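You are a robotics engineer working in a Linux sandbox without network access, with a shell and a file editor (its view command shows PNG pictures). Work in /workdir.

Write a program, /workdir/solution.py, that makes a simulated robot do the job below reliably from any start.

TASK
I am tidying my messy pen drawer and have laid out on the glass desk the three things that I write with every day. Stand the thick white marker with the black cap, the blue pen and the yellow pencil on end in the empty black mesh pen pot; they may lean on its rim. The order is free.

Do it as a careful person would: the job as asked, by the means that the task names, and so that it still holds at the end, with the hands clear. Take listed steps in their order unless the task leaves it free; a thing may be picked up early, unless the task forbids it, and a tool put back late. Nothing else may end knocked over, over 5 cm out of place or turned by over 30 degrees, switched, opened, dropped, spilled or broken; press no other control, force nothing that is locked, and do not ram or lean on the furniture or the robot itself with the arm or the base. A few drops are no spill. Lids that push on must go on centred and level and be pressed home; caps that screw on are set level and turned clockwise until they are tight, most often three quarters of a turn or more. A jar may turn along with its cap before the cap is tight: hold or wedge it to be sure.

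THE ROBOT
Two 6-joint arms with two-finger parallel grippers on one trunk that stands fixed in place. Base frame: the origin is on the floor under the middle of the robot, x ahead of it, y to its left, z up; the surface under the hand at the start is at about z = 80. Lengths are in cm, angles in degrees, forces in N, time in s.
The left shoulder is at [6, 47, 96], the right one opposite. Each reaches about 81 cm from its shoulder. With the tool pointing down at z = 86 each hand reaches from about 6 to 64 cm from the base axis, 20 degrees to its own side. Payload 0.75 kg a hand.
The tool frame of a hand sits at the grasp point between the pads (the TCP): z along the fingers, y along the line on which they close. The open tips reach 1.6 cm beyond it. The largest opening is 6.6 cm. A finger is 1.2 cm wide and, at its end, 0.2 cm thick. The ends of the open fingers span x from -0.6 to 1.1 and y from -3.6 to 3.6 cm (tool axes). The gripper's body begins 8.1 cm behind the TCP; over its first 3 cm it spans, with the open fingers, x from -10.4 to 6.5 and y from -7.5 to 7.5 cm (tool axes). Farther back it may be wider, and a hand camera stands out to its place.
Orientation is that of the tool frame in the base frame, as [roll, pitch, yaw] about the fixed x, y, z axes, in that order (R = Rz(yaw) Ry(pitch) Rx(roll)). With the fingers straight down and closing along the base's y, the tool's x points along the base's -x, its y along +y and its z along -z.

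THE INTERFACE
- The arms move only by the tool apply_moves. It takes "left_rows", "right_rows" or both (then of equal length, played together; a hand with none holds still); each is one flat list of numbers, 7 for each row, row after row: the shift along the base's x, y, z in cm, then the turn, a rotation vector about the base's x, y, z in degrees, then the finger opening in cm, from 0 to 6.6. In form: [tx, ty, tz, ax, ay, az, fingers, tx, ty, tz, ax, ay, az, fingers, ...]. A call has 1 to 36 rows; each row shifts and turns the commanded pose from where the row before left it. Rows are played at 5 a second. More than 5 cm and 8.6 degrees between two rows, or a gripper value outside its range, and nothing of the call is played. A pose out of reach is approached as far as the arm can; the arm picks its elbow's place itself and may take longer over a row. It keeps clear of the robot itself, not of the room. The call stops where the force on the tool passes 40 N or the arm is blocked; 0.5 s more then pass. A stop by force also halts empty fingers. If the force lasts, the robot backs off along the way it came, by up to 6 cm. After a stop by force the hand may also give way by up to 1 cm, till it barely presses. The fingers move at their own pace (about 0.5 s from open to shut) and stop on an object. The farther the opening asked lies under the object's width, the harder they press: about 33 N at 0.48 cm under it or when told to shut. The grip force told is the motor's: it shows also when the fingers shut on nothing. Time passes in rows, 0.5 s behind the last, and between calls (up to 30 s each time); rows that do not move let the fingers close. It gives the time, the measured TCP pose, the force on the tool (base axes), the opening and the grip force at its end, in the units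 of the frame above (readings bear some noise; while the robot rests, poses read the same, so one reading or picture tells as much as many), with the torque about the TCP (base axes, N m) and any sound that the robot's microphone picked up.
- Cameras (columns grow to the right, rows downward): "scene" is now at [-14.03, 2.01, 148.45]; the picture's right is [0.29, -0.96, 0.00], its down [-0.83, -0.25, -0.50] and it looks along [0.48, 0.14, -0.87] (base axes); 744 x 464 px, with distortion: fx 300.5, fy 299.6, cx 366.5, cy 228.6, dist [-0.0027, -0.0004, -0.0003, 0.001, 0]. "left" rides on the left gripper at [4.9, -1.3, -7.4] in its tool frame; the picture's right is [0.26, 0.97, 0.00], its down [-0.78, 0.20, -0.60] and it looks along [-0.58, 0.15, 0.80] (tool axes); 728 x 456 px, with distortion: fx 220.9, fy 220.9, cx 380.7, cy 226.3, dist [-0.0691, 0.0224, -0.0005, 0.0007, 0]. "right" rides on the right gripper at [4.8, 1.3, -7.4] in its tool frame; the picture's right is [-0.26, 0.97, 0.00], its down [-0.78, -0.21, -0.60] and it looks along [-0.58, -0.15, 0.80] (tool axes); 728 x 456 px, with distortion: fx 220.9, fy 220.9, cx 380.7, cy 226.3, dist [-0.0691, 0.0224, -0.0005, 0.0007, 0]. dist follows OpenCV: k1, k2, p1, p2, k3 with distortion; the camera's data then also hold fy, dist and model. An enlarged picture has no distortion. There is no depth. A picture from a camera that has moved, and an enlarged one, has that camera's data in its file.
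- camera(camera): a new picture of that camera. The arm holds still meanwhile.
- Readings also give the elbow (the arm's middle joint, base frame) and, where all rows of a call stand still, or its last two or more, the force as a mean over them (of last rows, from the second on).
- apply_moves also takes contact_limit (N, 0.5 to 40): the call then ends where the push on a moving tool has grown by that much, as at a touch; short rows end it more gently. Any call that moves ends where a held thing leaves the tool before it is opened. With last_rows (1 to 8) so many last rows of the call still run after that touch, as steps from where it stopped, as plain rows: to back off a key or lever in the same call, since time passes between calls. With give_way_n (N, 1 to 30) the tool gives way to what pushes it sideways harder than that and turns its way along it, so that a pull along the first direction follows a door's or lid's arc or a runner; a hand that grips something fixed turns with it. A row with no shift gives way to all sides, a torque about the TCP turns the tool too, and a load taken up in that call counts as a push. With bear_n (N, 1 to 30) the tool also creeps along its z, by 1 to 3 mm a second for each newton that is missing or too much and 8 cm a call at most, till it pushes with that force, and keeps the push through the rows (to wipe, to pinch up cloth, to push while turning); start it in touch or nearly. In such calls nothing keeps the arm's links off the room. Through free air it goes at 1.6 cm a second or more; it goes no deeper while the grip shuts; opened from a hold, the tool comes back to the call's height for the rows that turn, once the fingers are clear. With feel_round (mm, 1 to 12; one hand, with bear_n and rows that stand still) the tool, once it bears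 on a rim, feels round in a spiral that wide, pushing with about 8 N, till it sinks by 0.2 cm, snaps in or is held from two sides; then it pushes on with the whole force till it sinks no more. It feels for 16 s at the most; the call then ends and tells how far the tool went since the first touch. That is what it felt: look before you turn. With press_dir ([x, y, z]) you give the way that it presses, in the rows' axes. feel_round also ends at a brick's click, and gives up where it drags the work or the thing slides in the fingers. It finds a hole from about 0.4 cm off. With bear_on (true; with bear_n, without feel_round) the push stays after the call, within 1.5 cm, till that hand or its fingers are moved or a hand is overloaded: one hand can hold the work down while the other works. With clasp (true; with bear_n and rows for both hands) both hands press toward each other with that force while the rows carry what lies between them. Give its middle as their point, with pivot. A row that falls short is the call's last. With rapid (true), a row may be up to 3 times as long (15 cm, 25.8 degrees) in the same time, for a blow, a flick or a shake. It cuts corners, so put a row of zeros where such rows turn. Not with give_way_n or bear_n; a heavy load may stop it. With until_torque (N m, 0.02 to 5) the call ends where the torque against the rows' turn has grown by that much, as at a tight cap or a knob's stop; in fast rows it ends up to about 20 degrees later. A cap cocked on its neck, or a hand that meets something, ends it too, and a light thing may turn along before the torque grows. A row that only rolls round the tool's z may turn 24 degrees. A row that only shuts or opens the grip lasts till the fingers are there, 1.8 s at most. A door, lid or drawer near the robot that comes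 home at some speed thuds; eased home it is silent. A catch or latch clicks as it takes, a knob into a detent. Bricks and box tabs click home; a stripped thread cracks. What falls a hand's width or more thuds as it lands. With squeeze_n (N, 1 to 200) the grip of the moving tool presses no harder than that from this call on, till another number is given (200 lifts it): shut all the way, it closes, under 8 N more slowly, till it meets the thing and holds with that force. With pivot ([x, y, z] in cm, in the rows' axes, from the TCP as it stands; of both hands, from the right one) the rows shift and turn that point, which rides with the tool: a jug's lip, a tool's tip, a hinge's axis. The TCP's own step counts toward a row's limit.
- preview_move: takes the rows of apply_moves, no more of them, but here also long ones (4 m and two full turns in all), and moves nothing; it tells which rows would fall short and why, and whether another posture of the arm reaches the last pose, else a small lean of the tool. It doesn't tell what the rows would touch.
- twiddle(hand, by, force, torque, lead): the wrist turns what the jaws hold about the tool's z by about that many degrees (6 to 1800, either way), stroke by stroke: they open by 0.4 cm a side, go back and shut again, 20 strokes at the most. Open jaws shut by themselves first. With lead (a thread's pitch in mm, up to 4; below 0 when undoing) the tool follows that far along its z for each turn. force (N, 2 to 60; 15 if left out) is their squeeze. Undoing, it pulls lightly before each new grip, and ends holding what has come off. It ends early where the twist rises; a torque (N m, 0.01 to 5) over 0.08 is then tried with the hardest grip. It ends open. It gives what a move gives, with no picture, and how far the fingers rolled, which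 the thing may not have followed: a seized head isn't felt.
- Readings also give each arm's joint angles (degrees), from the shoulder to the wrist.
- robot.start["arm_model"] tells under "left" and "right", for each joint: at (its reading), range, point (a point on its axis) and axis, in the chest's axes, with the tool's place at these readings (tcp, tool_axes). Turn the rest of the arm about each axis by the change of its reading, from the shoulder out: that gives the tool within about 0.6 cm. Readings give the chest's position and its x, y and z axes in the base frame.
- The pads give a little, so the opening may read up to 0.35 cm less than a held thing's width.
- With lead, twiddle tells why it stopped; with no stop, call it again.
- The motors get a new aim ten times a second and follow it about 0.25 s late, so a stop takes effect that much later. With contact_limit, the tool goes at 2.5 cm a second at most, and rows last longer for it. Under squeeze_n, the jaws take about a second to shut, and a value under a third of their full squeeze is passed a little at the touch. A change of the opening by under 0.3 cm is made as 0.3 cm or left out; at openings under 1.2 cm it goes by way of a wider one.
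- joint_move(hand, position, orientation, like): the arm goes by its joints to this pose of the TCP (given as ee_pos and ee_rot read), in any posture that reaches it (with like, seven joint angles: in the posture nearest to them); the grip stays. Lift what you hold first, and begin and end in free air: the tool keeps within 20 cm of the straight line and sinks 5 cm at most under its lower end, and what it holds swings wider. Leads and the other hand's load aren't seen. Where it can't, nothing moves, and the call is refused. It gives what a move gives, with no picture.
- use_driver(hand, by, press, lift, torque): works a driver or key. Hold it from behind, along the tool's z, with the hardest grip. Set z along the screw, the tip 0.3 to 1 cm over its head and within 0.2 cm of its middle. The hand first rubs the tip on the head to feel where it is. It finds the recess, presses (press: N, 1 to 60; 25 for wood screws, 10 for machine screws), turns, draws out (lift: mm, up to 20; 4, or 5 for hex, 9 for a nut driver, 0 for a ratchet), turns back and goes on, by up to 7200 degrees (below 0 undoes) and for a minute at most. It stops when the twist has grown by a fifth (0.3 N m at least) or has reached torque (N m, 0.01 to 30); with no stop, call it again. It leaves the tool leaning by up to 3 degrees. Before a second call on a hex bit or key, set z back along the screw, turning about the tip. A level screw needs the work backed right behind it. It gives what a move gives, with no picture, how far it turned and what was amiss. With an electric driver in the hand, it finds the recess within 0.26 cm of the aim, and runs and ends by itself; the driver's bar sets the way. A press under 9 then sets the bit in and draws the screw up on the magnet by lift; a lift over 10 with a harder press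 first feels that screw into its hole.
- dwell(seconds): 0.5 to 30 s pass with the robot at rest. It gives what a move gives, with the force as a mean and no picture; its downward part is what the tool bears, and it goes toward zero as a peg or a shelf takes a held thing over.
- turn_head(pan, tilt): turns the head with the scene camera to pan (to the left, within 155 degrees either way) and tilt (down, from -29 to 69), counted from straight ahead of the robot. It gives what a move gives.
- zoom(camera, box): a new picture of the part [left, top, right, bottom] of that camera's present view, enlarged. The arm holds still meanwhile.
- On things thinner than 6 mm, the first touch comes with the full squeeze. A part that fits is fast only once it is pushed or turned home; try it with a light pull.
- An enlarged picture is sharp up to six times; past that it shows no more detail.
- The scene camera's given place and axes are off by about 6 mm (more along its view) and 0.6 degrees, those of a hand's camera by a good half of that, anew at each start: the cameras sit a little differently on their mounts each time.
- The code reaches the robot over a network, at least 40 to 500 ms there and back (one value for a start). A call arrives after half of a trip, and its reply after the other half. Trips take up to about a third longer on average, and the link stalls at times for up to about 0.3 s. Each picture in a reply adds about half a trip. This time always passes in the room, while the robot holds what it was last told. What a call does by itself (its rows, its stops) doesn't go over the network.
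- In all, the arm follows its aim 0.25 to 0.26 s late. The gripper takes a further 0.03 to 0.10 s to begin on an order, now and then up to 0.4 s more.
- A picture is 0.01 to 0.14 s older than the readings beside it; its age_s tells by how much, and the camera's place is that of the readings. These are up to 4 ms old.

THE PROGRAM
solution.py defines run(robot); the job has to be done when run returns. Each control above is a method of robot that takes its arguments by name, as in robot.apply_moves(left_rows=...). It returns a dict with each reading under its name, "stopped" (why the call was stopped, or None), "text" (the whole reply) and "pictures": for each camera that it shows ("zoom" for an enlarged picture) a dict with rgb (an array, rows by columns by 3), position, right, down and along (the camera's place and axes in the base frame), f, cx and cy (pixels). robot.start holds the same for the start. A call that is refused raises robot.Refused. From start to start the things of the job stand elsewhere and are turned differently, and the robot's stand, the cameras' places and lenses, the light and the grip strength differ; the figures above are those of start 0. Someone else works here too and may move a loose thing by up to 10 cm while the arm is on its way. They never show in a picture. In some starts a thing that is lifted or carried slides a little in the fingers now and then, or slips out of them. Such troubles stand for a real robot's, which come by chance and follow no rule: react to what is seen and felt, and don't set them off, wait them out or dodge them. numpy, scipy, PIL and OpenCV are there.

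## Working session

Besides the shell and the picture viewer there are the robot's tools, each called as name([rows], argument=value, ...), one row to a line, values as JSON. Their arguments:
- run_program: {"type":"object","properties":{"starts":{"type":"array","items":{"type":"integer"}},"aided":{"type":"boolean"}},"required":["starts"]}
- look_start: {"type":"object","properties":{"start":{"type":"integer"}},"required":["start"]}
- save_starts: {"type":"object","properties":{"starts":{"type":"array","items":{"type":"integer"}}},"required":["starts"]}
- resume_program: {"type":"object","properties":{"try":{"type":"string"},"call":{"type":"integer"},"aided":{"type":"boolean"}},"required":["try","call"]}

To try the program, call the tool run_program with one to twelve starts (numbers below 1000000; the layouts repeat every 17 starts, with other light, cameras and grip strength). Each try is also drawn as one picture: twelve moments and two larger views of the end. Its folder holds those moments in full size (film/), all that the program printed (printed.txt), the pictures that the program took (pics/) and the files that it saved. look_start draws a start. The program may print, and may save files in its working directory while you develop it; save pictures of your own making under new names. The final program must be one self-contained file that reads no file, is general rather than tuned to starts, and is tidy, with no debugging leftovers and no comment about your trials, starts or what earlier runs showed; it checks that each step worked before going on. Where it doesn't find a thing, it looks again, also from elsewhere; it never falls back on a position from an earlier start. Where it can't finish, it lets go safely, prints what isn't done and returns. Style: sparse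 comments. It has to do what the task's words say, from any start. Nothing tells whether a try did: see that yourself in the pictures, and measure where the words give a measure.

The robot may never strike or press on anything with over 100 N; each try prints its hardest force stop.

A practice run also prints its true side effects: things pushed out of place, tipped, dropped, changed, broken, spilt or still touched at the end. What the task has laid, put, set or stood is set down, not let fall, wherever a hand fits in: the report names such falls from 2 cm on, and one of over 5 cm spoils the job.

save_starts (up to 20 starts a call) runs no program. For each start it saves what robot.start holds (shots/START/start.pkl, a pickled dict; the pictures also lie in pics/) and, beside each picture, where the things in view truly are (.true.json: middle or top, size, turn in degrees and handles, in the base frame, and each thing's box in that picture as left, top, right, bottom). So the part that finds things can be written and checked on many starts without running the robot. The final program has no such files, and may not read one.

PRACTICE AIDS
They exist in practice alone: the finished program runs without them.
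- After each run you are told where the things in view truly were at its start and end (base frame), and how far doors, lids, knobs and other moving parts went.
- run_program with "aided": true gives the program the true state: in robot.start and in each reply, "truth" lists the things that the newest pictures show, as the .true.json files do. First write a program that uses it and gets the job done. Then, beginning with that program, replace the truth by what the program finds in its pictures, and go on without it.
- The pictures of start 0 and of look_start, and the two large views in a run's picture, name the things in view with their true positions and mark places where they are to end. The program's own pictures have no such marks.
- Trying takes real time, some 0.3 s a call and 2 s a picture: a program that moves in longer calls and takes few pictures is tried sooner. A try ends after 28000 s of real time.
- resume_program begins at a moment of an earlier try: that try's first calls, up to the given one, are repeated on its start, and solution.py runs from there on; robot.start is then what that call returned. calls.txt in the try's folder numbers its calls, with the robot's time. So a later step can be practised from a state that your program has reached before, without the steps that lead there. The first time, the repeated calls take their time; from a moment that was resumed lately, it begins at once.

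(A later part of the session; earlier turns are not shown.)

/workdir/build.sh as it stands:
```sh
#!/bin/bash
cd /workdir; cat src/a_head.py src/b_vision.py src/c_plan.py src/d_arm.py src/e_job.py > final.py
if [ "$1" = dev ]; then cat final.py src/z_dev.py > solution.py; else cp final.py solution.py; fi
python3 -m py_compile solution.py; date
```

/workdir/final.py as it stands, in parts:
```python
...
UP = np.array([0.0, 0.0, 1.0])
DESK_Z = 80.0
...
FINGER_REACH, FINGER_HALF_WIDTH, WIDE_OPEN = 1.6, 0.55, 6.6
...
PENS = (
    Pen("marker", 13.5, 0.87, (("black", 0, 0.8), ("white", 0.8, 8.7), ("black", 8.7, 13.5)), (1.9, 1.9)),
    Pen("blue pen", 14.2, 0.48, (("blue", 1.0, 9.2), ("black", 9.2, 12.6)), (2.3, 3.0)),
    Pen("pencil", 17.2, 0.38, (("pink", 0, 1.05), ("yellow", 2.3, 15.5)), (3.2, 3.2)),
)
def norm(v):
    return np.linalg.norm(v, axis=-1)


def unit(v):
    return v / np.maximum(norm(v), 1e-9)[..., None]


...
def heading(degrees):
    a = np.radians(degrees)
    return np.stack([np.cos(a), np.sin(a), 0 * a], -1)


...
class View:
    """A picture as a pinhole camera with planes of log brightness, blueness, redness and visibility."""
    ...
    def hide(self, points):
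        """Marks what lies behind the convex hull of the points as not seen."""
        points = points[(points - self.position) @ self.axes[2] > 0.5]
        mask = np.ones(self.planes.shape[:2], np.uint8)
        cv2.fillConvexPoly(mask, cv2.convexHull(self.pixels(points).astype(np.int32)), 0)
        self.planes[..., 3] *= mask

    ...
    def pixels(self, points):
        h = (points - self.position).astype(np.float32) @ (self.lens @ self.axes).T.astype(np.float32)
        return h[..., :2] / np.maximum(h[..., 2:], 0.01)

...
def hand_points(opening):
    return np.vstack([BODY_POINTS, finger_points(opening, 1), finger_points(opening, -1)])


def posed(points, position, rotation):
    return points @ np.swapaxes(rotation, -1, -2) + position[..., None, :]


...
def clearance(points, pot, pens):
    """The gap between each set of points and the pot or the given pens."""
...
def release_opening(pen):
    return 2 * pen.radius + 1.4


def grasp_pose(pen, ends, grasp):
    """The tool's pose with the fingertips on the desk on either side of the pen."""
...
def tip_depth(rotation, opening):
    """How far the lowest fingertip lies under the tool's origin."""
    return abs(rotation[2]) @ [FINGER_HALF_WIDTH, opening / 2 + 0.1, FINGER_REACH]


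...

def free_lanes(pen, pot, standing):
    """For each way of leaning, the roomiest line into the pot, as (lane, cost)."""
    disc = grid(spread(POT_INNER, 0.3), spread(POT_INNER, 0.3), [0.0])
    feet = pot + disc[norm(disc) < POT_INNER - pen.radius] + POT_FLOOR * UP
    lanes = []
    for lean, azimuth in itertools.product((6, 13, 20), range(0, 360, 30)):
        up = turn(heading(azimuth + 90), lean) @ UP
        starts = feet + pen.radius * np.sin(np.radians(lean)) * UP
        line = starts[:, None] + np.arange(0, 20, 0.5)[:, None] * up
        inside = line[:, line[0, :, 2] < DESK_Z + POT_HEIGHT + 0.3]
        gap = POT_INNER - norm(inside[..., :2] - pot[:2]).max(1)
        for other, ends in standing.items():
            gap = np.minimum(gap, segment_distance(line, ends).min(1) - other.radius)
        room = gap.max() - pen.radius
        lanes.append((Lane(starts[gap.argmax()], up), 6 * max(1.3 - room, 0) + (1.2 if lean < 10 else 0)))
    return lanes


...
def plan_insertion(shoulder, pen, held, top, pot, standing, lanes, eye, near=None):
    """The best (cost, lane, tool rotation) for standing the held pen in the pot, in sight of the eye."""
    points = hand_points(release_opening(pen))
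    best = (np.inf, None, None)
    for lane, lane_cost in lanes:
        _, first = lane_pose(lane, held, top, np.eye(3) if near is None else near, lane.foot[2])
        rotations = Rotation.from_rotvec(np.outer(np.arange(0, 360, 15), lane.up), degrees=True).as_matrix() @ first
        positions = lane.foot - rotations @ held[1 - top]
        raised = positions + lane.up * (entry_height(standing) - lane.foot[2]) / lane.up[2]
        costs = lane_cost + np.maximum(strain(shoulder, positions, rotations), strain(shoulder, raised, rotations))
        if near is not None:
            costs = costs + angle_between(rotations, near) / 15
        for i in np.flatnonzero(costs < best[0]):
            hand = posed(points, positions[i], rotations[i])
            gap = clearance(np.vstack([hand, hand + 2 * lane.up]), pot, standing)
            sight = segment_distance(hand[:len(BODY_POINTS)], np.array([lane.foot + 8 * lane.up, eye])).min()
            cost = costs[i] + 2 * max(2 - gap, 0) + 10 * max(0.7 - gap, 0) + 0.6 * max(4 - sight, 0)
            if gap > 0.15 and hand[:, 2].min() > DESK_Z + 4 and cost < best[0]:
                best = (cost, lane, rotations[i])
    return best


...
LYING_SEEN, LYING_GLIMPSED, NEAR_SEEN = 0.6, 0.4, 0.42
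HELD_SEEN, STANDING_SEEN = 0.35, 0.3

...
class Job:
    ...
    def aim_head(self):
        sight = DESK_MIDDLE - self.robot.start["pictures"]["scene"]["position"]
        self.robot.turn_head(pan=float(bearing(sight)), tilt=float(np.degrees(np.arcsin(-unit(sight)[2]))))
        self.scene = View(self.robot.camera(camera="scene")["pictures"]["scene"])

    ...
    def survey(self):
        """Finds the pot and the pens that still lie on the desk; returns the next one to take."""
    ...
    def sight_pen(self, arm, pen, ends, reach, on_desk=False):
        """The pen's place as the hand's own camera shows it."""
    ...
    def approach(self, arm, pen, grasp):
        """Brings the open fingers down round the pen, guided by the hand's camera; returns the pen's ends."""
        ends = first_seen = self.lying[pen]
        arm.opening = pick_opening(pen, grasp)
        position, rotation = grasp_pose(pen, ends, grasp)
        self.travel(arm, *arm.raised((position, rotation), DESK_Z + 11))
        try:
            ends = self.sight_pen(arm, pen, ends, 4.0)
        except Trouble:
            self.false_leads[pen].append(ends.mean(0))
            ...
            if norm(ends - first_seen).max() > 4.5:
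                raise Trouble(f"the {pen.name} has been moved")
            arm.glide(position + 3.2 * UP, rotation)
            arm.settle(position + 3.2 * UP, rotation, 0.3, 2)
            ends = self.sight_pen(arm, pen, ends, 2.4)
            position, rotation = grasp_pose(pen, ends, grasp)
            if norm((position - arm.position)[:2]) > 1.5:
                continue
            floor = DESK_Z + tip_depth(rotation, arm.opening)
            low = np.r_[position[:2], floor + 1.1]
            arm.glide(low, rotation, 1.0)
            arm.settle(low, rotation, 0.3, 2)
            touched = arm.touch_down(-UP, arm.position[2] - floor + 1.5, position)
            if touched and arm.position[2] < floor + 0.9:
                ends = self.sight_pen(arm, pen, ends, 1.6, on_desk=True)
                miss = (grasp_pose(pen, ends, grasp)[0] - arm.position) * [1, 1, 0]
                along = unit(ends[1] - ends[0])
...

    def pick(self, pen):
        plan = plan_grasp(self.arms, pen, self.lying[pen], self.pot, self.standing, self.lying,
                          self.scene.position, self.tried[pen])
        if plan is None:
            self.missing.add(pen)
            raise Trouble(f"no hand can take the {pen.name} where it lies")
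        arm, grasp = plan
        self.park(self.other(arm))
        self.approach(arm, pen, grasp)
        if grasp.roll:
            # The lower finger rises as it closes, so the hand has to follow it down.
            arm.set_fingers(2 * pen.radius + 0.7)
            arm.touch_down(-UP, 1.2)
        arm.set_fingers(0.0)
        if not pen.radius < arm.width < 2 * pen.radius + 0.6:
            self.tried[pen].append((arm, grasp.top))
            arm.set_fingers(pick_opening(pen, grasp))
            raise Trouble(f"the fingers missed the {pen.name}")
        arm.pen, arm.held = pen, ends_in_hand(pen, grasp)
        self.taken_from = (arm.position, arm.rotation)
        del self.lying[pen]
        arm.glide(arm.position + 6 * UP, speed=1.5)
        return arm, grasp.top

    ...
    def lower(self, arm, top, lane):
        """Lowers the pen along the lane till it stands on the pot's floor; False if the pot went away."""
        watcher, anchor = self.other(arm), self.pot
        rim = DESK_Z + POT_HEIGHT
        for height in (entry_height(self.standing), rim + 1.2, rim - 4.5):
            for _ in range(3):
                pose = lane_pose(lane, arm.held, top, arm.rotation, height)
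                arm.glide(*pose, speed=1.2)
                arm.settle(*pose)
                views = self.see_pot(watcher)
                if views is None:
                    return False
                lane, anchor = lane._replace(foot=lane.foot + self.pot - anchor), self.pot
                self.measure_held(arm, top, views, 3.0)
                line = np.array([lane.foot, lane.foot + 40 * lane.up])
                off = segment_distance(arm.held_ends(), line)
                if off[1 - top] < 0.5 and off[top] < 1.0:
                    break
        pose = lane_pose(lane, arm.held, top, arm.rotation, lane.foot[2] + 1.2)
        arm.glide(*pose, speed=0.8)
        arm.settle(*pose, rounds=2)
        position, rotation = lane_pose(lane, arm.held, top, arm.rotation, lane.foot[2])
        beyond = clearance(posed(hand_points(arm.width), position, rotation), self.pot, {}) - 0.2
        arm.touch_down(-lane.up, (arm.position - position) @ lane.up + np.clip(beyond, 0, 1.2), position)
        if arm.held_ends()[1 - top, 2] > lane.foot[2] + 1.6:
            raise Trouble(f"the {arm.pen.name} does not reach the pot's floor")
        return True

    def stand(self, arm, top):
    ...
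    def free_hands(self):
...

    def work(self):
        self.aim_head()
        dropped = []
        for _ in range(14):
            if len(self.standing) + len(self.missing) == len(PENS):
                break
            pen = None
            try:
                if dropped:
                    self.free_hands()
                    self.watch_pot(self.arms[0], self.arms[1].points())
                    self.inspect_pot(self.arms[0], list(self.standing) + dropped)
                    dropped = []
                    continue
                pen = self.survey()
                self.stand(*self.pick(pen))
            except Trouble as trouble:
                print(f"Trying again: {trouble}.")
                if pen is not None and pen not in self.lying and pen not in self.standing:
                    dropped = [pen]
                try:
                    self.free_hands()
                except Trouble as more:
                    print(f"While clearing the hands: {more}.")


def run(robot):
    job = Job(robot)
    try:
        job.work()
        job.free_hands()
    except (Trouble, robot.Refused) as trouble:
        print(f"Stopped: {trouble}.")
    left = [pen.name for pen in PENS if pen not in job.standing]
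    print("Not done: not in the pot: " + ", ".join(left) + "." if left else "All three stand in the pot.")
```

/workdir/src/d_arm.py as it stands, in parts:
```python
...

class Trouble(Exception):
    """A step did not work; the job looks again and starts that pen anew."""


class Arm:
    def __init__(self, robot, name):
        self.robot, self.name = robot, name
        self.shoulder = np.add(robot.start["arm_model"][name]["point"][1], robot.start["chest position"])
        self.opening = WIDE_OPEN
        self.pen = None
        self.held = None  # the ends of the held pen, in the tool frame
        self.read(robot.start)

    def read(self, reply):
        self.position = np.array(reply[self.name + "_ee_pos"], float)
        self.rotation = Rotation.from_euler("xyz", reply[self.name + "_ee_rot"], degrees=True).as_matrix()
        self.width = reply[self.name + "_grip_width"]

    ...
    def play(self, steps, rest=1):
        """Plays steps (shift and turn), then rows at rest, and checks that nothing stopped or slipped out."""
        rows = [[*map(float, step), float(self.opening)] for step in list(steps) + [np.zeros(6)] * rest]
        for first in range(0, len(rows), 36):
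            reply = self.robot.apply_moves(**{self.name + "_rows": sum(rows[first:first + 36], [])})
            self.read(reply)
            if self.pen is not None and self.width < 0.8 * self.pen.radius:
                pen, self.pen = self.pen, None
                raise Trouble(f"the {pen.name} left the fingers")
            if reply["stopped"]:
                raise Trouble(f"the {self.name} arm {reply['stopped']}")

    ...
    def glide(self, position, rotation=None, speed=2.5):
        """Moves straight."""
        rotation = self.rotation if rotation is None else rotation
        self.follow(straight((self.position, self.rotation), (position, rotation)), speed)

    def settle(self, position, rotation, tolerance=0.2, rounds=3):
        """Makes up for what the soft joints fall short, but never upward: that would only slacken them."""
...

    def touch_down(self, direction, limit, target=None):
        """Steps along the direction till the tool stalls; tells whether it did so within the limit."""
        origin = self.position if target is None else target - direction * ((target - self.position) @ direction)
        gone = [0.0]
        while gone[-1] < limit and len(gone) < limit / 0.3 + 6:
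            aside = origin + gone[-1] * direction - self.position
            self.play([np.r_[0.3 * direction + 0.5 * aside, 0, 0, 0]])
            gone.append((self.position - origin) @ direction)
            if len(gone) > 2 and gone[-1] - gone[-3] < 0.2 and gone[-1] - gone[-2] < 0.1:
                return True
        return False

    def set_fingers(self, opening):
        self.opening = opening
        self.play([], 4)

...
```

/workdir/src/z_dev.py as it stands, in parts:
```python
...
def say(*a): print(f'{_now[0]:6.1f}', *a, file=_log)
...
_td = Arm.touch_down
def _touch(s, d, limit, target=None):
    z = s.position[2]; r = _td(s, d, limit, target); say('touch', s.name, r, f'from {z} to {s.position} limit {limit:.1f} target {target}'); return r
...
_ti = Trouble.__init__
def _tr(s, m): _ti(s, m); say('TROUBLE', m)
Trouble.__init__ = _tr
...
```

```bash
cd /workdir && python3 - <<'E'
s=open('src/d_arm.py').read()
s=s.replace("""        self.held = None  # the ends of the held pen, in the tool frame
""","""        self.held = None  # the ends of the held pen, in the tool frame
        self.slack = SLACK  # how much of a move down the joints' friction may still swallow
""")
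s=s.replace("""        for first in range(0, len(rows), 36):
""","""        for row in rows:
            self.slack = np.clip(self.slack + row[2], 0, SLACK)
        for first in range(0, len(rows), 36):
""")
a=s.index("    def touch_down"); b=s.index("    def set_fingers")
s=s[:a]+'''    def touch_down(self, direction, limit, target):
        """Steps down the line through target till the tool stalls; tells whether it did so within the limit."""
        origin = target - direction * ((target - self.position) @ direction)
        gone = []
        for _ in range(int((limit + SLACK) / 0.3) + 6):
            depth = (self.position - origin) @ direction
            if self.slack < 0.6:
                gone.append(depth)
            if len(gone) > 3 and gone[-1] - gone[-4] < 0.3 and gone[-1] - gone[-2] < 0.1:
                return True
            if depth > limit:
                break
            aside = origin + depth * direction - self.position
            self.play([np.r_[0.3 * direction + 0.4 * aside, 0, 0, 0]])
        return False

    def hop(self, shift):
        """Lifts off the desk, shifts, and comes most of the way down again."""
        rise = SLACK + 1 + norm(shift)
        self.play([np.r_[step, 0, 0, 0] for step in [rise / 4 * UP] * 4 + [0 * UP, shift, 0 * UP]
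                   + [(2 - rise) / 5 * UP] * 5], 2)

'''+s[b:]
s=s.replace('''class Trouble(Exception):''','''SLACK = 4.0


class Trouble(Exception):''')
open('src/d_arm.py','w').write(s)

s=open('src/c_plan.py').read()
s=s.replace("""    points = hand_points(release_opening(pen))
    best = (np.inf, None, None)""","""    points = hand_round(pen, held, top)
    best = (np.inf, None, None)""")
s=s.replace('''def free_lanes(''','''def hand_round(pen, held, top):
    """The opened hand's outline, placed by the pen, which is seen more exactly than the hand's pose is read."""
    grip = held[top] + unit(held[1 - top] - held[top]) * pen.grips[top]
    return hand_points(release_opening(pen)) + grip - [0, 0, FINGER_REACH - pen.radius + 0.2]


def free_lanes(''')
open('src/c_plan.py','w').write(s)

s=open('src/e_job.py').read()
a=s.index("            floor = DESK_Z + tip_depth(rotation, arm.opening)"); b=s.index("    def pick(self, pen)")
s=s[:a]+'''            low = np.r_[position[:2], DESK_Z + tip_depth(rotation, arm.opening) + 1.1]
            arm.glide(low, rotation, 1.0)
            arm.settle(low, rotation, 0.3, 2)
            if self.straddle(arm, pen, grasp, ends):
                return
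            arm.glide(arm.position + (SLACK + 4) * UP)
        raise Trouble(f"the fingers did not get round the {pen.name}")

    def straddle(self, arm, pen, grasp, ends):
        """Sets the fingertips on the desk and checks that the pen lies between them where it is to be gripped."""
        for _ in range(3):
            position, rotation = grasp_pose(pen, ends, grasp)
            floor = DESK_Z + tip_depth(rotation, arm.opening)
            if not arm.touch_down(-UP, arm.position[2] - floor + 2.2, position) or arm.position[2] > floor + 1.6:
                return False
            ends = self.sight_pen(arm, pen, ends, 1.6, on_desk=True)
            miss = (grasp_pose(pen, ends, grasp)[0] - arm.position) * [1, 1, 0]
            along = unit(ends[1] - ends[0])
            if abs(miss @ along) < 0.6 and norm(np.cross(miss, along)) < arm.opening / 2 - pen.radius - 0.5:
                return True
            if norm(miss) > 2.5:
                return False
            arm.hop(miss)
        return False

'''+s[b:]
s=s.replace('''guided by the hand's camera; returns the pen's ends."""''','''guided by the hand's camera."""''')
s=s.replace("arm.touch_down(-UP, 1.2)","arm.touch_down(-UP, 1.2, arm.position)")
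s=s.replace("clearance(posed(hand_points(arm.width), position, rotation), self.pot, {}) - 0.2","clearance(posed(hand_round(arm.pen, arm.held, top), position, rotation), self.pot, {})")
s=s.replace("HELD_SEEN, STANDING_SEEN = 0.35, 0.3","HELD_SEEN, STANDING_SEEN = 0.35, 0.3")
a=s.index("    def work(self)"); b=s.index("def run(robot)")
s=s[:a]+'''    def work(self):
        self.aim_head()
        for _ in range(14):
            if len(self.standing) + len(self.missing) == len(PENS):
                break
            try:
                self.stand(*self.pick(self.survey()))
            except Trouble as trouble:
                print(f"Trying again: {trouble}.")
                try:
                    self.free_hands()
                except Trouble as more:
                    print(f"While clearing the hands: {more}.")


'''+s[b:]
open('src/e_job.py','w').write(s)

s=open('src/z_dev.py').read()
s=s.replace("def _tr(s, m): _ti(s, m); say('TROUBLE', m)","_nt = [0]\ndef _tr(s, m):\n    _ti(s, m); say('TROUBLE', m); _nt[0] += 1\n    if _nt[0] > 5: raise SystemExit('too many troubles')")
s=s.replace("def _touch(s, d, limit, target=None)","def _touch(s, d, limit, target)")
open('src/z_dev.py','w').write(s)
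E
./build.sh dev
cat > show.py <<'E'
"""show.py COLS dNNN.pkl... : draws vision results"""
import sys,pickle,numpy as np,cv2,importlib.util
spec=importlib.util.spec_from_file_location('F','/workdir/final.py');F=importlib.util.module_from_spec(spec);spec.loader.exec_module(F)
PEN={p.name:p for p in F.PENS}
TN={'marker':'marker pen','blue pen':'rubber-grip pen','pencil':'pencil'}
def unpack(x):
    if isinstance(x,dict) and x.get('VIEW'):
        pic=dict(x['pic']);pic['rgb']=cv2.imdecode(pic['rgb'],1)
        v=F.View(pic,x['blur'])
        for h in x['hulls']: v.hide(h)
        v.position,v.axes=x['position'],x['axes'];v.rgb=pic['rgb']
        if 'dist' in pic: v.rgb=cv2.undistort(v.rgb,v.lens,np.array(pic['dist'],float))
        return v
    if isinstance(x,str) and x in PEN: return PEN[x]
    if isinstance(x,list): return [unpack(v) for v in x]
    return x
def load(f):
    d=pickle.load(open(f,'rb'));d['args']=[unpack(a) for a in d['args']];return d
def mark(im,v,e,col):
    p=v.pixels(np.asarray(e));n=np.array([p[1,1]-p[0,1],p[0,0]-p[1,0]]);n=n/(np.linalg.norm(n)+1e-6)
    for q,r in zip(p,(7,12)): cv2.line(im,tuple(np.int32(q-n*r)),tuple(np.int32(q+n*r)),col,1)
def draw(d,res=None):
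    vs=d['args'][0];vs=vs if isinstance(vs,list) else [vs];out=[];r=d['result'] if res is None else res
    for v in vs:
        im=np.ascontiguousarray(v.rgb[...,::-1])
        if d['fn']=='find_lying':
            for i,(e,s) in enumerate(r[:3]): mark(im,v,e,(0,255,0) if i==0 else (0,0,255))
        elif d['fn'] in('fit_lying','fit_held','fit_standing'): mark(im,v,r[0],(0,255,0))
        elif d['fn']=='find_pot':
            for q in v.pixels(r[0]+4*F.heading(np.arange(0,360,20))+[0,0,9.8]): cv2.circle(im,tuple(np.int32(q)),1,(0,255,0),-1)
        out.append(im)
    return out
def montage(ims,cols,w=None):
    w=w or 1500//cols;ims=[cv2.resize(i,(w,int(w*.625)),interpolation=cv2.INTER_AREA) for i in ims]
    while len(ims)%cols: ims.append(ims[0]*0)
    cv2.imwrite('/tmp/m.png',np.vstack([np.hstack(ims[i:i+cols]) for i in range(0,len(ims),cols)]))
if __name__=='__main__':
    montage(sum([draw(load(f)) for f in sys.argv[2:]],[]),int(sys.argv[1]))
E
python3 show.py 2 runs/008_start0/d014* runs/008_start3/d014* runs/008_start3/d018*
```

```text
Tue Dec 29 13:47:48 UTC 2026
```

View /tmp/m.png

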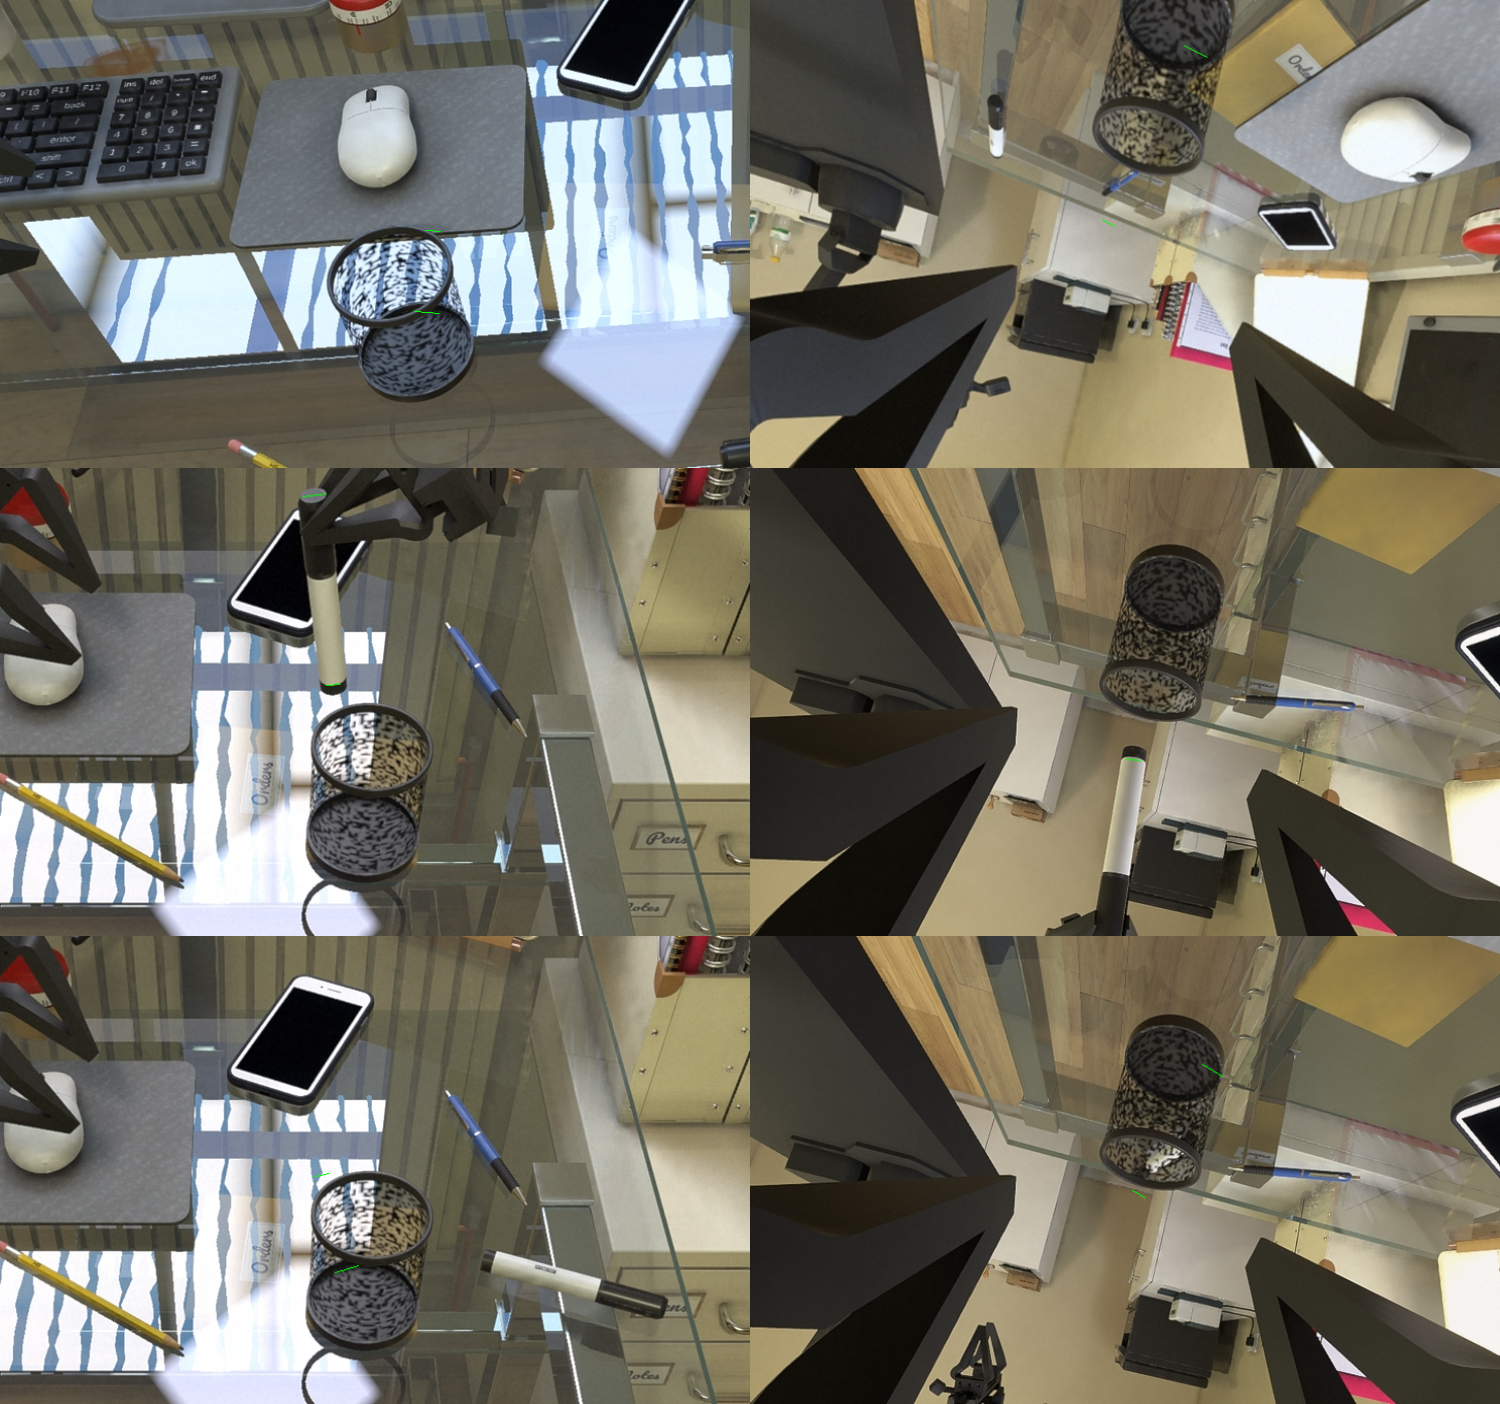

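run_program(starts=[0,3], aided=true)

```text
start 0: the program crashed; ended at 326 s after 170 calls; force stops 0; side effects: none; picture: runs/009_start0/film.png
truly, at the start (base frame, cm): marker pen middle [27.4, -13.9, 80.9], turned 96.0 degrees; pen pot top [36.8, 17.4, 80.4], turned -86.0 degrees; pencil middle [25.7, 22.4, 80.4], turned -123.0 degrees; rubber-grip pen middle [44.0, -10.9, 80.5], turned -92.0 degrees; pen pot middle [36.8, 17.4, 84.9], turned -86.0 degrees; computer mouse middle [58.0, 22.0, 82.2], turned -82.0 degrees; mouse mat middle [57.5, 21.5, 80.2], turned -90.0 degrees; dial middle [73.0, 24.0, 84.8], turned to 0.0 degrees (shut 0.0, open 355.0); timer middle [73.0, 24.0, 81.7], turned -100.0 degrees; mobile phone middle [70.0, 0.7, 80.5], turned -115.0 degrees
truly, at the end (base frame, cm): marker pen middle [36.3, 15.8, 87.0], turned -122.0 degrees; pen pot top [36.8, 17.4, 80.4], turned -86.0 degrees; pencil middle [25.7, 22.4, 80.4], turned -123.0 degrees; rubber-grip pen middle [36.4, 18.3, 86.3], turned -126.0 degrees; pen pot middle [36.8, 17.4, 84.9], turned -86.0 degrees; computer mouse middle [58.0, 22.0, 82.2], turned -82.0 degrees; mouse mat middle [57.5, 21.5, 80.2], turned -90.0 degrees
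truly, parts that move: dial turns from 0 (shut) to 355 (open) degrees: 0 at the start, 0 to 0 on the way, 0 at the end; yellow order book cover turns from 0 (shut) to 185 (open) degrees: -0 at the start, -0 to -0 on the way, -0 at the end; phone side button slides from 0 (shut) to 1 (open) mm: -0 at the start, -0 to -0 on the way, -0 at the end; computer power button slides from 0 (shut) to 2 (open) mm: -0 at the start, -0 to -0 on the way, -0 at the end
Trying again: the pencil has been moved.
Trying again: the pencil has been moved.
Trying again: the pencil has been moved.
Trying again: the pencil has been moved.
Trying again: the pencil has been moved.
too many troubles

start 3: the program ran to its end; ended at 283 s after 192 calls; force stops 0; side effects: none; picture: runs/009_start3/film.png
truly, at the start (base frame, cm): marker pen middle [45.7, -23.4, 80.9], turned -112.0 degrees; pen pot top [44.9, -7.9, 80.4], turned -123.0 degrees; pencil middle [45.8, 12.3, 80.4], turned -125.0 degrees; rubber-grip pen middle [61.3, -18.6, 80.5], turned -159.0 degrees; pen pot middle [44.9, -7.9, 84.9], turned -123.0 degrees; computer mouse middle [63.0, 17.0, 82.2], turned -82.0 degrees; mouse mat middle [62.5, 16.5, 80.2], turned -90.0 degrees
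truly, at the end (base frame, cm): marker pen middle [45.6, -6.7, 86.9], turned 55.0 degrees; pen pot top [45.0, -7.9, 80.4], turned -124.0 degrees; pencil middle [42.8, -7.8, 87.8], turned 42.0 degrees; rubber-grip pen middle [47.0, -8.0, 86.6], turned 68.0 degrees; pen pot middle [45.0, -7.9, 84.9], turned -124.0 degrees
truly, parts that move: yellow order book cover turns from 0 (shut) to 185 (open) degrees: -0 at the start, -0 to -0 on the way, -0 at the end; top drawer slides from 0 (shut) to 300 (open) mm: 0 at the start, 0 to 0 on the way, 0 at the end; dial turns from 0 (shut) to 355 (open) degrees: 0 at the start, 0 to 0 on the way, 0 at the end; computer power button slides from 0 (shut) to 2 (open) mm: -0 at the start, -0 to -0 on the way, -0 at the end; phone side button slides from 0 (shut) to 1 (open) mm: -0 at the start, -0 to -0 on the way, -0 at the end; maroon notebook cover turns from 0 (shut) to 180 (open) degrees: 0 at the start, 0 to 0 on the way, 0 at the end; red hardback notebook cover turns from 0 (shut) to 185 (open) degrees: -0 at the start, -0 to -0 on the way, -0 at the end; lilac notebook cover turns from 0 (shut) to 180 (open) degrees: 0 at the start, 0 to 0 on the way, 0 at the end
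All three stand in the pot.
```

```bash
cd /workdir && cat > lg.sh <<'E'
#!/bin/bash
grep -v -e find_pot -e align_on "$1/log.txt" | sed -E 's/ \([0-9.]+s\)//; s/ age 0//; s/ z \[80\.[0-9]+ 80\.[0-9]+\]//; s/ z \[80.0, 8[01].[0-9]\]//; s/  +/ /g; s/\[ /[/g' | cut -c1-200
E
chmod +x lg.sh; ./lg.sh runs/009_start3 | tail -n +5; echo; ./lg.sh runs/009_start0 | sed -n '5,58p'
```

```text
 22.6 #6 fit_lying marker [44.95 -23.65 80.87] yaw -107 0.74 true [45.7, -23.4, 80.9] yaw -112.0
 25.0 #8 fit_lying marker [44.38 -23.07 80.87] yaw -106 0.71 true [45.7, -23.4, 80.9] yaw -112.0
 36.2 touch right True from 82.73 to [43.12 -27.65 80.95] limit 3.3 target [43.02 -27.73 81.67]
 36.2 #9 fit_lying marker [44.18 -22.19 80.87] yaw -105 0.68 true [45.7, -23.4, 80.9] yaw -112.0
 38.1 fingers right 0.0 1.88 call 22
 40.1 #11 plan_insertion cost 2.6 foot [0. -1.2 0.6] up [0. 0.22 0.97] z [0.1 0.75 -0.65]
 51.8 #14 fit_held marker [44.26 -3.69 102.8 ] yaw 62 z [96.12 109.49] 0.84 shift [-1.34 1.22 1.31 -0.71 -0.72 1.67] true [45.4, -4.2, 102.0] yaw 54.0 z [95.2, 108.9]
 51.8 #15 plan_insertion cost 3.0 foot [-0.6 -0.9 0.6] up [0.11 0.19 0.97] z [0.03 0.67 -0.74]
 56.0 #18 fit_held marker [46.72 -4.43 98.55] yaw 55 z [92.06 105.05] 0.82 shift [0.33 -0.21 -0.8 0.97 0.19 -0.98] true [47.1, -5.0, 98.6] yaw 55.0 z [91.7, 105.4]
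 60.0 #21 fit_held marker [46.3 -4.59 99.37] yaw 52 z [92.78 105.96] 0.84 shift [0.07 0. -0. 0.33 -0.32 0.02] true [46.5, -5.0, 99.4] yaw 60.0 z [92.5, 106.3]
 63.8 #24 fit_held marker [45.96 -4.78 97.65] yaw 66 z [91.04 104.25] 0.79 shift [0.24 0.11 -0.05 -0.07 0. 0. ] true [46.1, -5.3, 97.6] yaw 69.0 z [90.8, 104.5]
 71.1 #27 fit_held marker [45.79 -6.14 91.88] yaw 59 z [85.31 98.44] 0.75 shift [0.37 -0.2 -0.33 0.54 -0.09 -0.38] true [45.7, -6.6, 92.2] yaw 64.0 z [85.3, 99.0]
 77.3 #30 fit_held marker [44.68 -5.9 92.03] yaw 71 z [85.52 98.55] 0.67 shift [-0.08 -0.3 0.33 -0.57 0.36 0.23] true [45.0, -6.4, 92.1] yaw 64.0 z [85.2, 98.9]
 83.3 #33 fit_held marker [45.39 -5.94 92.21] yaw 61 z [85.63 98.79] 0.73 shift [0.08 0.03 0.19 0.08 0.12 0.17] true [45.7, -6.5, 92.1] yaw 51.0 z [85.2, 99.0]
 94.3 touch right True from 92.82 to [44.76 -6.19 91.91] limit 2.3 target [44.73 -6.3 91.75]
 95.9 fingers right 3.1 3.16 call 68
 103.2 #36 fit_standing marker [45.3 -6. 87.26] yaw 53 z [80.91 93.61] 0.45 true [45.8, -6.6, 87.0] yaw 49.0 z [80.3, 93.6]
 108.6 #38 find_lying blue pen [61.33 -18.05 80.48] yaw -161 [0.69 0.56 0.51 0.51] true [61.3, -18.6, 80.5] yaw -159.0
 108.6 #39 find_lying pencil [45.69 12.62 80.38] yaw -125 [0.72 0.72 0.69 0.65] true [45.8, 12.3, 80.4] yaw -125.0
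 108.6 #40 plan_grasp right Grasp(top=1, side=-1, tilt=28, roll=0, skew=-9)
 121.2 #41 fit_lying blue pen [61.85 -18.34 80.48] yaw -155 0.73 true [61.3, -18.6, 80.5] yaw -159.0
 123.6 #43 fit_lying blue pen [61.19 -17.59 80.48] yaw -154 0.80 true [61.3, -18.6, 80.5] yaw -159.0
 132.9 touch right True from 82.53 to [57.16 -19.38 81.57] limit 3.1 target [57.04 -19.51 81.67]
 132.9 #44 fit_lying blue pen [61.02 -17.12 80.48] yaw -154 0.78 true [61.3, -18.6, 80.5] yaw -159.0
 134.8 fingers right 0.0 0.8 call 89
 136.8 #46 plan_insertion cost 6.1 foot [0.9 -2.1 0.51] up [0.11 0.19 0.97] z [0.02 0.77 -0.64]
 146.9 #49 fit_held blue pen [48.77 -4.83 107.5 ] yaw 51 z [100.69 114.31] 0.63 shift [-0.64 0.4 1.66 0.24 -0.3 1.7 ] true [49.1, -5.3, 107.4] yaw 51.0 z [100.4, 114.4]
 146.9 #50 plan_insertion cost 6.2 foot [0.9 -2.1 0.51] up [0.11 0.19 0.97] z [0.07 0.74 -0.67]
 151.5 #53 fit_held blue pen [48.05 -4.98 102.19] yaw 57 z [95.27 109.11] 0.75 shift [0.05 -0.04 -0.2 0.17 -0.15 -0.2 ] true [48.7, -5.4, 102.2] yaw 58.0 z [95.1, 109.3]
 158.2 #56 fit_held blue pen [47.64 -5.99 98.55] yaw 75 z [91.62 105.48] 0.74 shift [0.61 -0.07 0.29 -0.14 0.11 0.32] true [48.2, -6.5, 98.2] yaw 62.0 z [91.2, 105.3]
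 163.1 #59 fit_held blue pen [47.43 -5.79 98.03] yaw 60 z [91.1 104.96] 0.74 shift [-0.04 0.09 -0.01 -0.12 0.08 0. ] true [48.1, -6.3, 97.7] yaw 48.0 z [90.7, 104.8]
 167.5 #62 fit_held blue pen [47.55 -7.45 91.28] yaw 64 z [84.36 98.21] 0.55 shift [0.96 -0.17 -0.69 0.6 -0.19 -0.65] true [47.6, -7.9, 91.5] yaw 48.0 z [84.5, 98.6]
 172.5 #65 fit_held blue pen [46.29 -7.02 91.89] yaw 40 z [85.12 98.66] 0.61 shift [-1.24 0.08 0.26 0.29 -0.02 0.01] true [46.8, -7.5, 92.1] yaw 44.0 z [85.1, 99.1]
 176.1 #68 fit_held blue pen [46.93 -7.24 92.08] yaw 61 z [85.18 98.98] 0.56 shift [0.14 -0.22 -0.09 0.18 -0.02 -0.14] true [47.4, -7.7, 92.3] yaw 67.0 z [85.2, 99.3]
 188.7 touch right True from 92.18 to [45.81 -7.75 91.02] limit 2.0 target [45.81 -7.81 91.18]
 190.1 fingers right 2.4 2.32 call 135
 197.5 #71 fit_standing marker [45.65 -6.08 86.93] yaw 53 z [80.55 93.3 ] 0.44 true [45.7, -6.5, 87.0] yaw 52.0 z [80.3, 93.6]
 197.5 #72 fit_standing blue pen [46.73 -7.48 86.72] yaw 76 z [80.42 93.01] 0.46 true [47.0, -8.0, 86.6] yaw 68.0 z [80.2, 93.1]
 203.8 #74 find_lying pencil [45.67 12.59 80.38] yaw -125 [0.72 0.72 0.69 0.65] true [45.8, 12.3, 80.4] yaw -125.0
 203.8 #75 plan_grasp left Grasp(top=0, side=-1, tilt=28, roll=0, skew=0)
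 212.3 #76 fit_lying pencil [45.93 10.71 80.38] yaw -123 0.76 true [45.8, 12.3, 80.4] yaw -125.0
 214.7 #78 fit_lying pencil [46.15 11.73 80.38] yaw -123 0.83 true [45.8, 12.3, 80.4] yaw -125.0
 223.0 touch left True from 82.91 to [49.47 16.66 81.97] limit 3.4 target [49.36 16.7 81.67]
 223.0 #79 fit_lying pencil [46.19 11.85 80.38] yaw -123 0.74 true [45.8, 12.3, 80.4] yaw -125.0
 224.9 fingers left 0.0 0.6 call 155
 226.9 #81 plan_insertion cost 4.2 foot [-0.3 2.4 0.49] up [-0.19 -0.11 0.97] z [0.02 -0.82 -0.57]
 238.1 #84 fit_held pencil [39.99 -7.4 103.38] yaw 54 z [111.6 95.16] 0.75 shift [-0.46 0.26 -0.63 -0.04 1.64 -0.28] true [40.4, -7.8, 103.0] yaw 53.0 z [94.7, 111.4]
 238.1 #85 plan_insertion cost 5.0 foot [-0.3 2.4 0.49] up [-0.19 -0.11 0.97] z [-0.07 -0.85 -0.51]
 242.3 #88 fit_held pencil [39.74 -7.7 102.95] yaw 32 z [111.38 94.53] 0.69 shift [0.39 -0.09 -0.75 -0.06 -0.13 -0.84] true [39.7, -8.1, 103.2] yaw 26.0 z [94.7, 111.7]
 249.1 #91 fit_held pencil [39.94 -7.15 101.11] yaw 18 z [109.42 92.8 ] 0.70 shift [-0.97 0.17 0.74 -0.43 -0.13 0.84] true [40.4, -7.6, 100.6] yaw 20.0 z [92.2, 109.1]
 254.0 #94 fit_held pencil [41.86 -6.33 92.91] yaw 38 z [101.31 84.51] 0.78 shift [0.38 -0.09 -0.35 0.07 0.13 -0.38] true [42.0, -6.9, 92.9] yaw 33.0 z [84.4, 101.5]
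 266.6 touch left True from 97.07 to [42.35 -5.74 95.58] limit 2.4 target [42.24 -5.64 95.85]
 268.2 fingers left 2.2 2.14 call 187
 276.3 #97 fit_standing marker [44.76 -6.6 86.81] yaw 58 z [80.9 92.72] 0.53 true [45.6, -6.7, 86.9] yaw 55.0 z [80.3, 93.5]
 276.3 #98 fit_standing blue pen [46.52 -7.66 86.49] yaw 68 z [80.34 92.65] 0.63 true [47.0, -8.0, 86.6] yaw 68.0 z [80.2, 93.1]
 276.3 #99 fit_standing pencil [42.77 -6.33 87.07] yaw 25 z [94.26 79.88] 0.46 true [42.8, -7.8, 87.8] yaw 42.0 z [80.2, 95.3]

 22.7 #6 fit_lying marker [28.83 -14.48 80.87] yaw 99 0.82 true [27.4, -13.9, 80.9] yaw 96.0
 26.7 #8 fit_lying marker [28.48 -14.06 80.87] yaw 98 0.81 true [27.4, -13.9, 80.9] yaw 96.0
 36.8 touch right True from 82.77 to [27.77 -8.79 81.89] limit 3.3 target [27.76 -8.93 81.67]
 36.8 #9 fit_lying marker [28.49 -13.87 80.87] yaw 99 0.72 true [27.4, -13.9, 80.9] yaw 96.0
 38.9 fingers right 0.0 1.9 call 21
 41.0 #11 plan_insertion cost 3.3 foot [0. 1.2 0.6] up [-0. -0.22 0.97] z [-0.1 0.96 -0.26]
 48.0 #14 fit_held marker [30.51 -12.29 104.65] yaw 101 z [105.1 104.2] 0.25 shift [2.38 1.99 0.37 1.65 1.84 -0.46] true [28.1, -13.9, 104.8] yaw 96.0 z [103.8, 105.8]
 48.0 #16 plan_insertion cost 3.3 foot [0. 1.2 0.6] up [-0. -0.22 0.97] z [-0.1 0.96 -0.26]
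 59.5 #19 fit_held marker [30.82 -12.17 104.45] yaw 104 z [104.45 104.45] 0.27 shift [2.93 2.05 -0.36 1.65 1.81 -0.36] true [28.1, -13.9, 104.7] yaw 97.0 z [103.7, 105.7]
 59.5 #21 plan_insertion cost 3.3 foot [0. 1.2 0.6] up [-0. -0.22 0.97] z [-0.1 0.96 -0.26]
 75.1 #24 fit_held marker [33.27 10.23 100.94] yaw -90 z [94.24 107.64] 0.61 shift [-1.27 -2.9 1.26 -1.51 -1.68 1.47] true [35.6, 11.5, 100.2] yaw -76.0 z [93.4, 107.1]
 75.1 #25 plan_insertion cost 4.5 foot [0.6 0.9 0.6] up [-0.11 -0.19 0.97] z [-0.06 0.98 -0.21]
 79.8 #28 fit_held marker [33.58 12.95 98.73] yaw -131 z [92.11 105.35] 0.60 shift [0.35 -0.35 -0.64 0.15 0.32 -0.54] true [36.0, 14.2, 98.8] yaw -116.0 z [92.0, 105.7]
 83.9 #31 fit_held marker [33.58 13.07 100.26] yaw -113 z [93.7 106.82] 0.61 shift [-0.03 0.03 0.83 0.3 -0.21 0.81] true [35.9, 14.4, 99.6] yaw -108.0 z [92.7, 106.4]
 88.3 #34 fit_held marker [33.67 13.43 96.72] yaw -134 z [90.2 103.24] 0.72 shift [0.57 0.04 -0.58 -0.33 0.15 -0.7 ] true [35.9, 14.6, 96.6] yaw -115.0 z [89.8, 103.4]
 93.2 #37 fit_held marker [34.42 14.47 91.6 ] yaw -99 z [85.02 98.19] 0.70 shift [-0.23 0. 0.31 0.76 -0.25 0.33] true [36.4, 15.8, 91.1] yaw -96.0 z [84.3, 97.9]
 105.0 touch right True from 92.42 to [35.2 15.62 91.54] limit 2.2 target [35.22 15.63 91.03]
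 106.5 fingers right 3.1 3.13 call 67
 115.4 #40 fit_standing marker [34.64 14.57 87.33] yaw -123 z [81.2 93.45] 0.58 true [36.4, 15.9, 87.0] yaw -121.0 z [80.2, 93.7]
 121.0 #42 find_lying blue pen [42.74 -11.87 80.48] yaw -94 [0.71 0.69 0.49 0.48] true [44.0, -10.9, 80.5] yaw -92.0
 121.0 #43 find_lying pencil [24.28 20.8 80.38] yaw -124 [0.78 0.78 0.77 0.7 ] true [25.7, 22.4, 80.4] yaw -123.0
 121.0 #44 plan_grasp left Grasp(top=0, side=-1, tilt=28, roll=8, skew=0)
 133.0 #45 fit_lying blue pen [44.53 -9.87 80.48] yaw -94 0.73 true [44.0, -10.9, 80.5] yaw -92.0
 135.7 #47 fit_lying blue pen [44. -9.58 80.48] yaw -95 0.75 true [44.0, -10.9, 80.5] yaw -92.0
 146.7 touch left True from 82.62 to [44.4 -4.42 80.64] limit 2.9 target [44.26 -4.41 81.74]
 146.7 #48 fit_lying blue pen [43.44 -10.2 80.48] yaw -96 0.81 true [44.0, -10.9, 80.5] yaw -92.0
 160.5 touch left True from 82.64 to [43.81 -5.32 80.63] limit 2.9 target [43.76 -5.24 81.74]
 160.5 #49 fit_lying blue pen [43.43 -10.65 80.48] yaw -96 0.83 true [44.0, -10.9, 80.5] yaw -92.0
 162.6 fingers left 1.7 1.73 call 100
 165.9 touch left True from 80.51 to [43.8 -5.62 80.54] limit 1.2 target [43.51 -5.39 80.51]
 167.6 fingers left 0.0 0.99 call 104
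 169.8 #51 plan_insertion cost 3.8 foot [-2.1 0.3 0.45] up [0.05 0.09 0.99] z [-0.58 -0.72 -0.38]
 184.1 #54 fit_held blue pen [33.82 15.86 108.18] yaw -121 z [114.96 101.4 ] 0.77 shift [-0.75 -0.2 2.13 -2.1 -3.41 2.74] true [35.6, 17.2, 107.7] yaw -119.0 z [100.7, 114.8]
 184.1 #55 plan_insertion cost 4.2 foot [-2.1 0. 0.51] up [0.11 0.19 0.97] z [-0.59 -0.65 -0.48]
 190.4 #58 fit_held blue pen [35.36 19.93 102.07] yaw -110 z [109.04 95.1 ] 0.80 shift [-0.33 -0.51 -0.08 0.42 -0.34 -0.18] true [37.5, 21.5, 101.5] yaw -116.0 z [94.4, 108.6]
 195.3 #61 fit_held blue pen [35.14 19.27 97.74] yaw -125 z [104.68 90.81] 0.82 shift [0.25 -0.33 -0.17 0.05 -0.04 -0.2 ] true [37.2, 20.9, 97.2] yaw -124.0 z [90.1, 104.3]
 198.8 #64 fit_held blue pen [34.6 18.18 92.06] yaw -118 z [99.02 85.11] 0.82 shift [0.37 -0.18 -0.09 0.66 0.03 -0.16] true [36.5, 19.7, 91.5] yaw -121.0 z [84.4, 98.6]
 208.1 touch left True from 92.06 to [35.73 20.81 91.3 ] limit 2.5 target [35.62 20.86 90.76]
 209.8 fingers left 2.4 2.38 call 131
 218.4 #67 fit_standing marker [34.43 14.55 87.13] yaw -115 z [80.9 93.37] 0.42 true [36.3, 15.8, 87.0] yaw -122.0 z [80.2, 93.7]
 218.4 #68 fit_standing blue pen [34.71 16.94 86.54] yaw -123 z [92.69 80.39] 0.67 true [36.4, 18.3, 86.3] yaw -126.0 z [80.1, 92.5]
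 225.3 #70 find_lying pencil [24.26 20.77 80.38] yaw -124 [0.78 0.7 0.69 0.69] true [25.7, 22.4, 80.4] yaw -123.0
 225.3 #71 plan_grasp left Grasp(top=1, side=-1, tilt=28, roll=0, skew=0)
 235.1 #72 fit_lying pencil [28.95 22.56 80.38] yaw -128 0.54 true [25.7, 22.4, 80.4] yaw -123.0
 235.1 TROUBLE the pencil has been moved
 242.8 #76 find_lying pencil [24.26 20.77 80.38] yaw -124 [0.78 0.7 0.69 0.68] true [25.7, 22.4, 80.4] yaw -123.0
 242.8 #77 plan_grasp left Grasp(top=1, side=-1, tilt=28, roll=0, skew=0)
 252.7 #78 fit_lying pencil [28.47 21.91 80.38] yaw -127 0.55 true [25.7, 22.4, 80.4] yaw -123.0
 252.7 TROUBLE the pencil has been moved
 260.5 #82 find_lying pencil [24.26 20.77 80.38] yaw -124 [0.79 0.71 0.69 0.68] true [25.7, 22.4, 80.4] yaw -123.0
 260.5 #83 plan_grasp left Grasp(top=1, side=-1, tilt=28, roll=0, skew=0)
 270.7 #84 fit_lying pencil [28.46 21.84 80.38] yaw -128 0.56 true [25.7, 22.4, 80.4] yaw -123.0
 270.7 TROUBLE the pencil has been moved
 278.5 #88 find_lying pencil [24.26 20.77 80.38] yaw -124 [0.79 0.7 0.69 0.68] true [25.7, 22.4, 80.4] yaw -123.0
```

View /workdir/runs/009_start3/film.png

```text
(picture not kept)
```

```bash
cd /workdir && awk '$2>38 && $2<77' runs/009_start0/moves.txt | awk '{$1=$1};1' | cut -c1-420; python3 show.py 2 runs/009_start0/d072* runs/009_start0/d070* runs/009_start0/d024* runs/009_start0/d068*
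```

```text
21 38.9 right 4 [0. 0. 0.] [27.97, -8.79, 81.88] [1.1, 4.7, 15.6] 1.9 [66.7, 43.1, 0.0, 75.0, -14.7, 85.0, -26.8]
22 41.0 right 7 [0. 0. 6.] [27.4, -9.63, 84.97] [0.1, -0.8, -8.8] 1.89 [66.6, 40.9, 0.0, 73.5, -14.0, 92.0, -28.7]
24 44.0 right 30 [ 7.63 20.18 20.37] [27.79, -8.97, 105.47] [-8.0, -20.8, -11.1] 1.89 [66.5, 35.8, 0.0, 42.3, -17.4, 125.5, -38.6]
25 48.0 left 16 [ 2.21 -4.05 -3.35] [30.28, 33.54, 102.87] [13.0, 1.1, 3.1] 6.6 [-4.3, -24.7, 0.0, 134.4, 53.4, 71.7, -98.7]
30 54.5 left 16 [-2.28 4.06 3.13] [27.73, 37.7, 106.09] [-9.0, 4.3, -10.0] 6.6 [24.0, -23.1, 0.0, 112.9, -1.1, 90.4, 23.0]
31 55.4 right 22 [ 7.24 19.52 -0.13] [27.8, -8.87, 105.61] [9.4, 21.4, 8.6] 1.89 [66.6, 35.8, 0.0, 41.9, -17.4, 125.6, -38.7]
32 59.5 left 16 [ 2.79 -4.37 -3.09] [30.77, 33.24, 102.95] [12.7, 1.3, 3.2] 6.6 [-2.8, -24.3, 0.0, 133.6, 52.8, 70.1, -97.3]
37 66.0 left 16 [-2.77 4.36 3.05] [27.78, 37.69, 106.16] [-7.3, 4.3, -8.9] 6.6 [24.0, -23.1, 0.0, 112.7, -1.0, 90.5, 23.2]
38 71.0 right 21 [ 7.23 19.42 -0.27] [34.84, 10.61, 104.55] [9.4, 12.2, 0.9] 1.87 [51.3, 31.1, 0.0, 75.7, 85.1, 42.9, -98.5]
39 75.1 left 16 [ 2.74 -4.36 -3.16] [30.75, 33.27, 102.8] [11.7, 0.9, 2.9] 6.6 [-3.1, -24.2, 0.0, 133.9, 53.2, 70.2, -98.0]
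```

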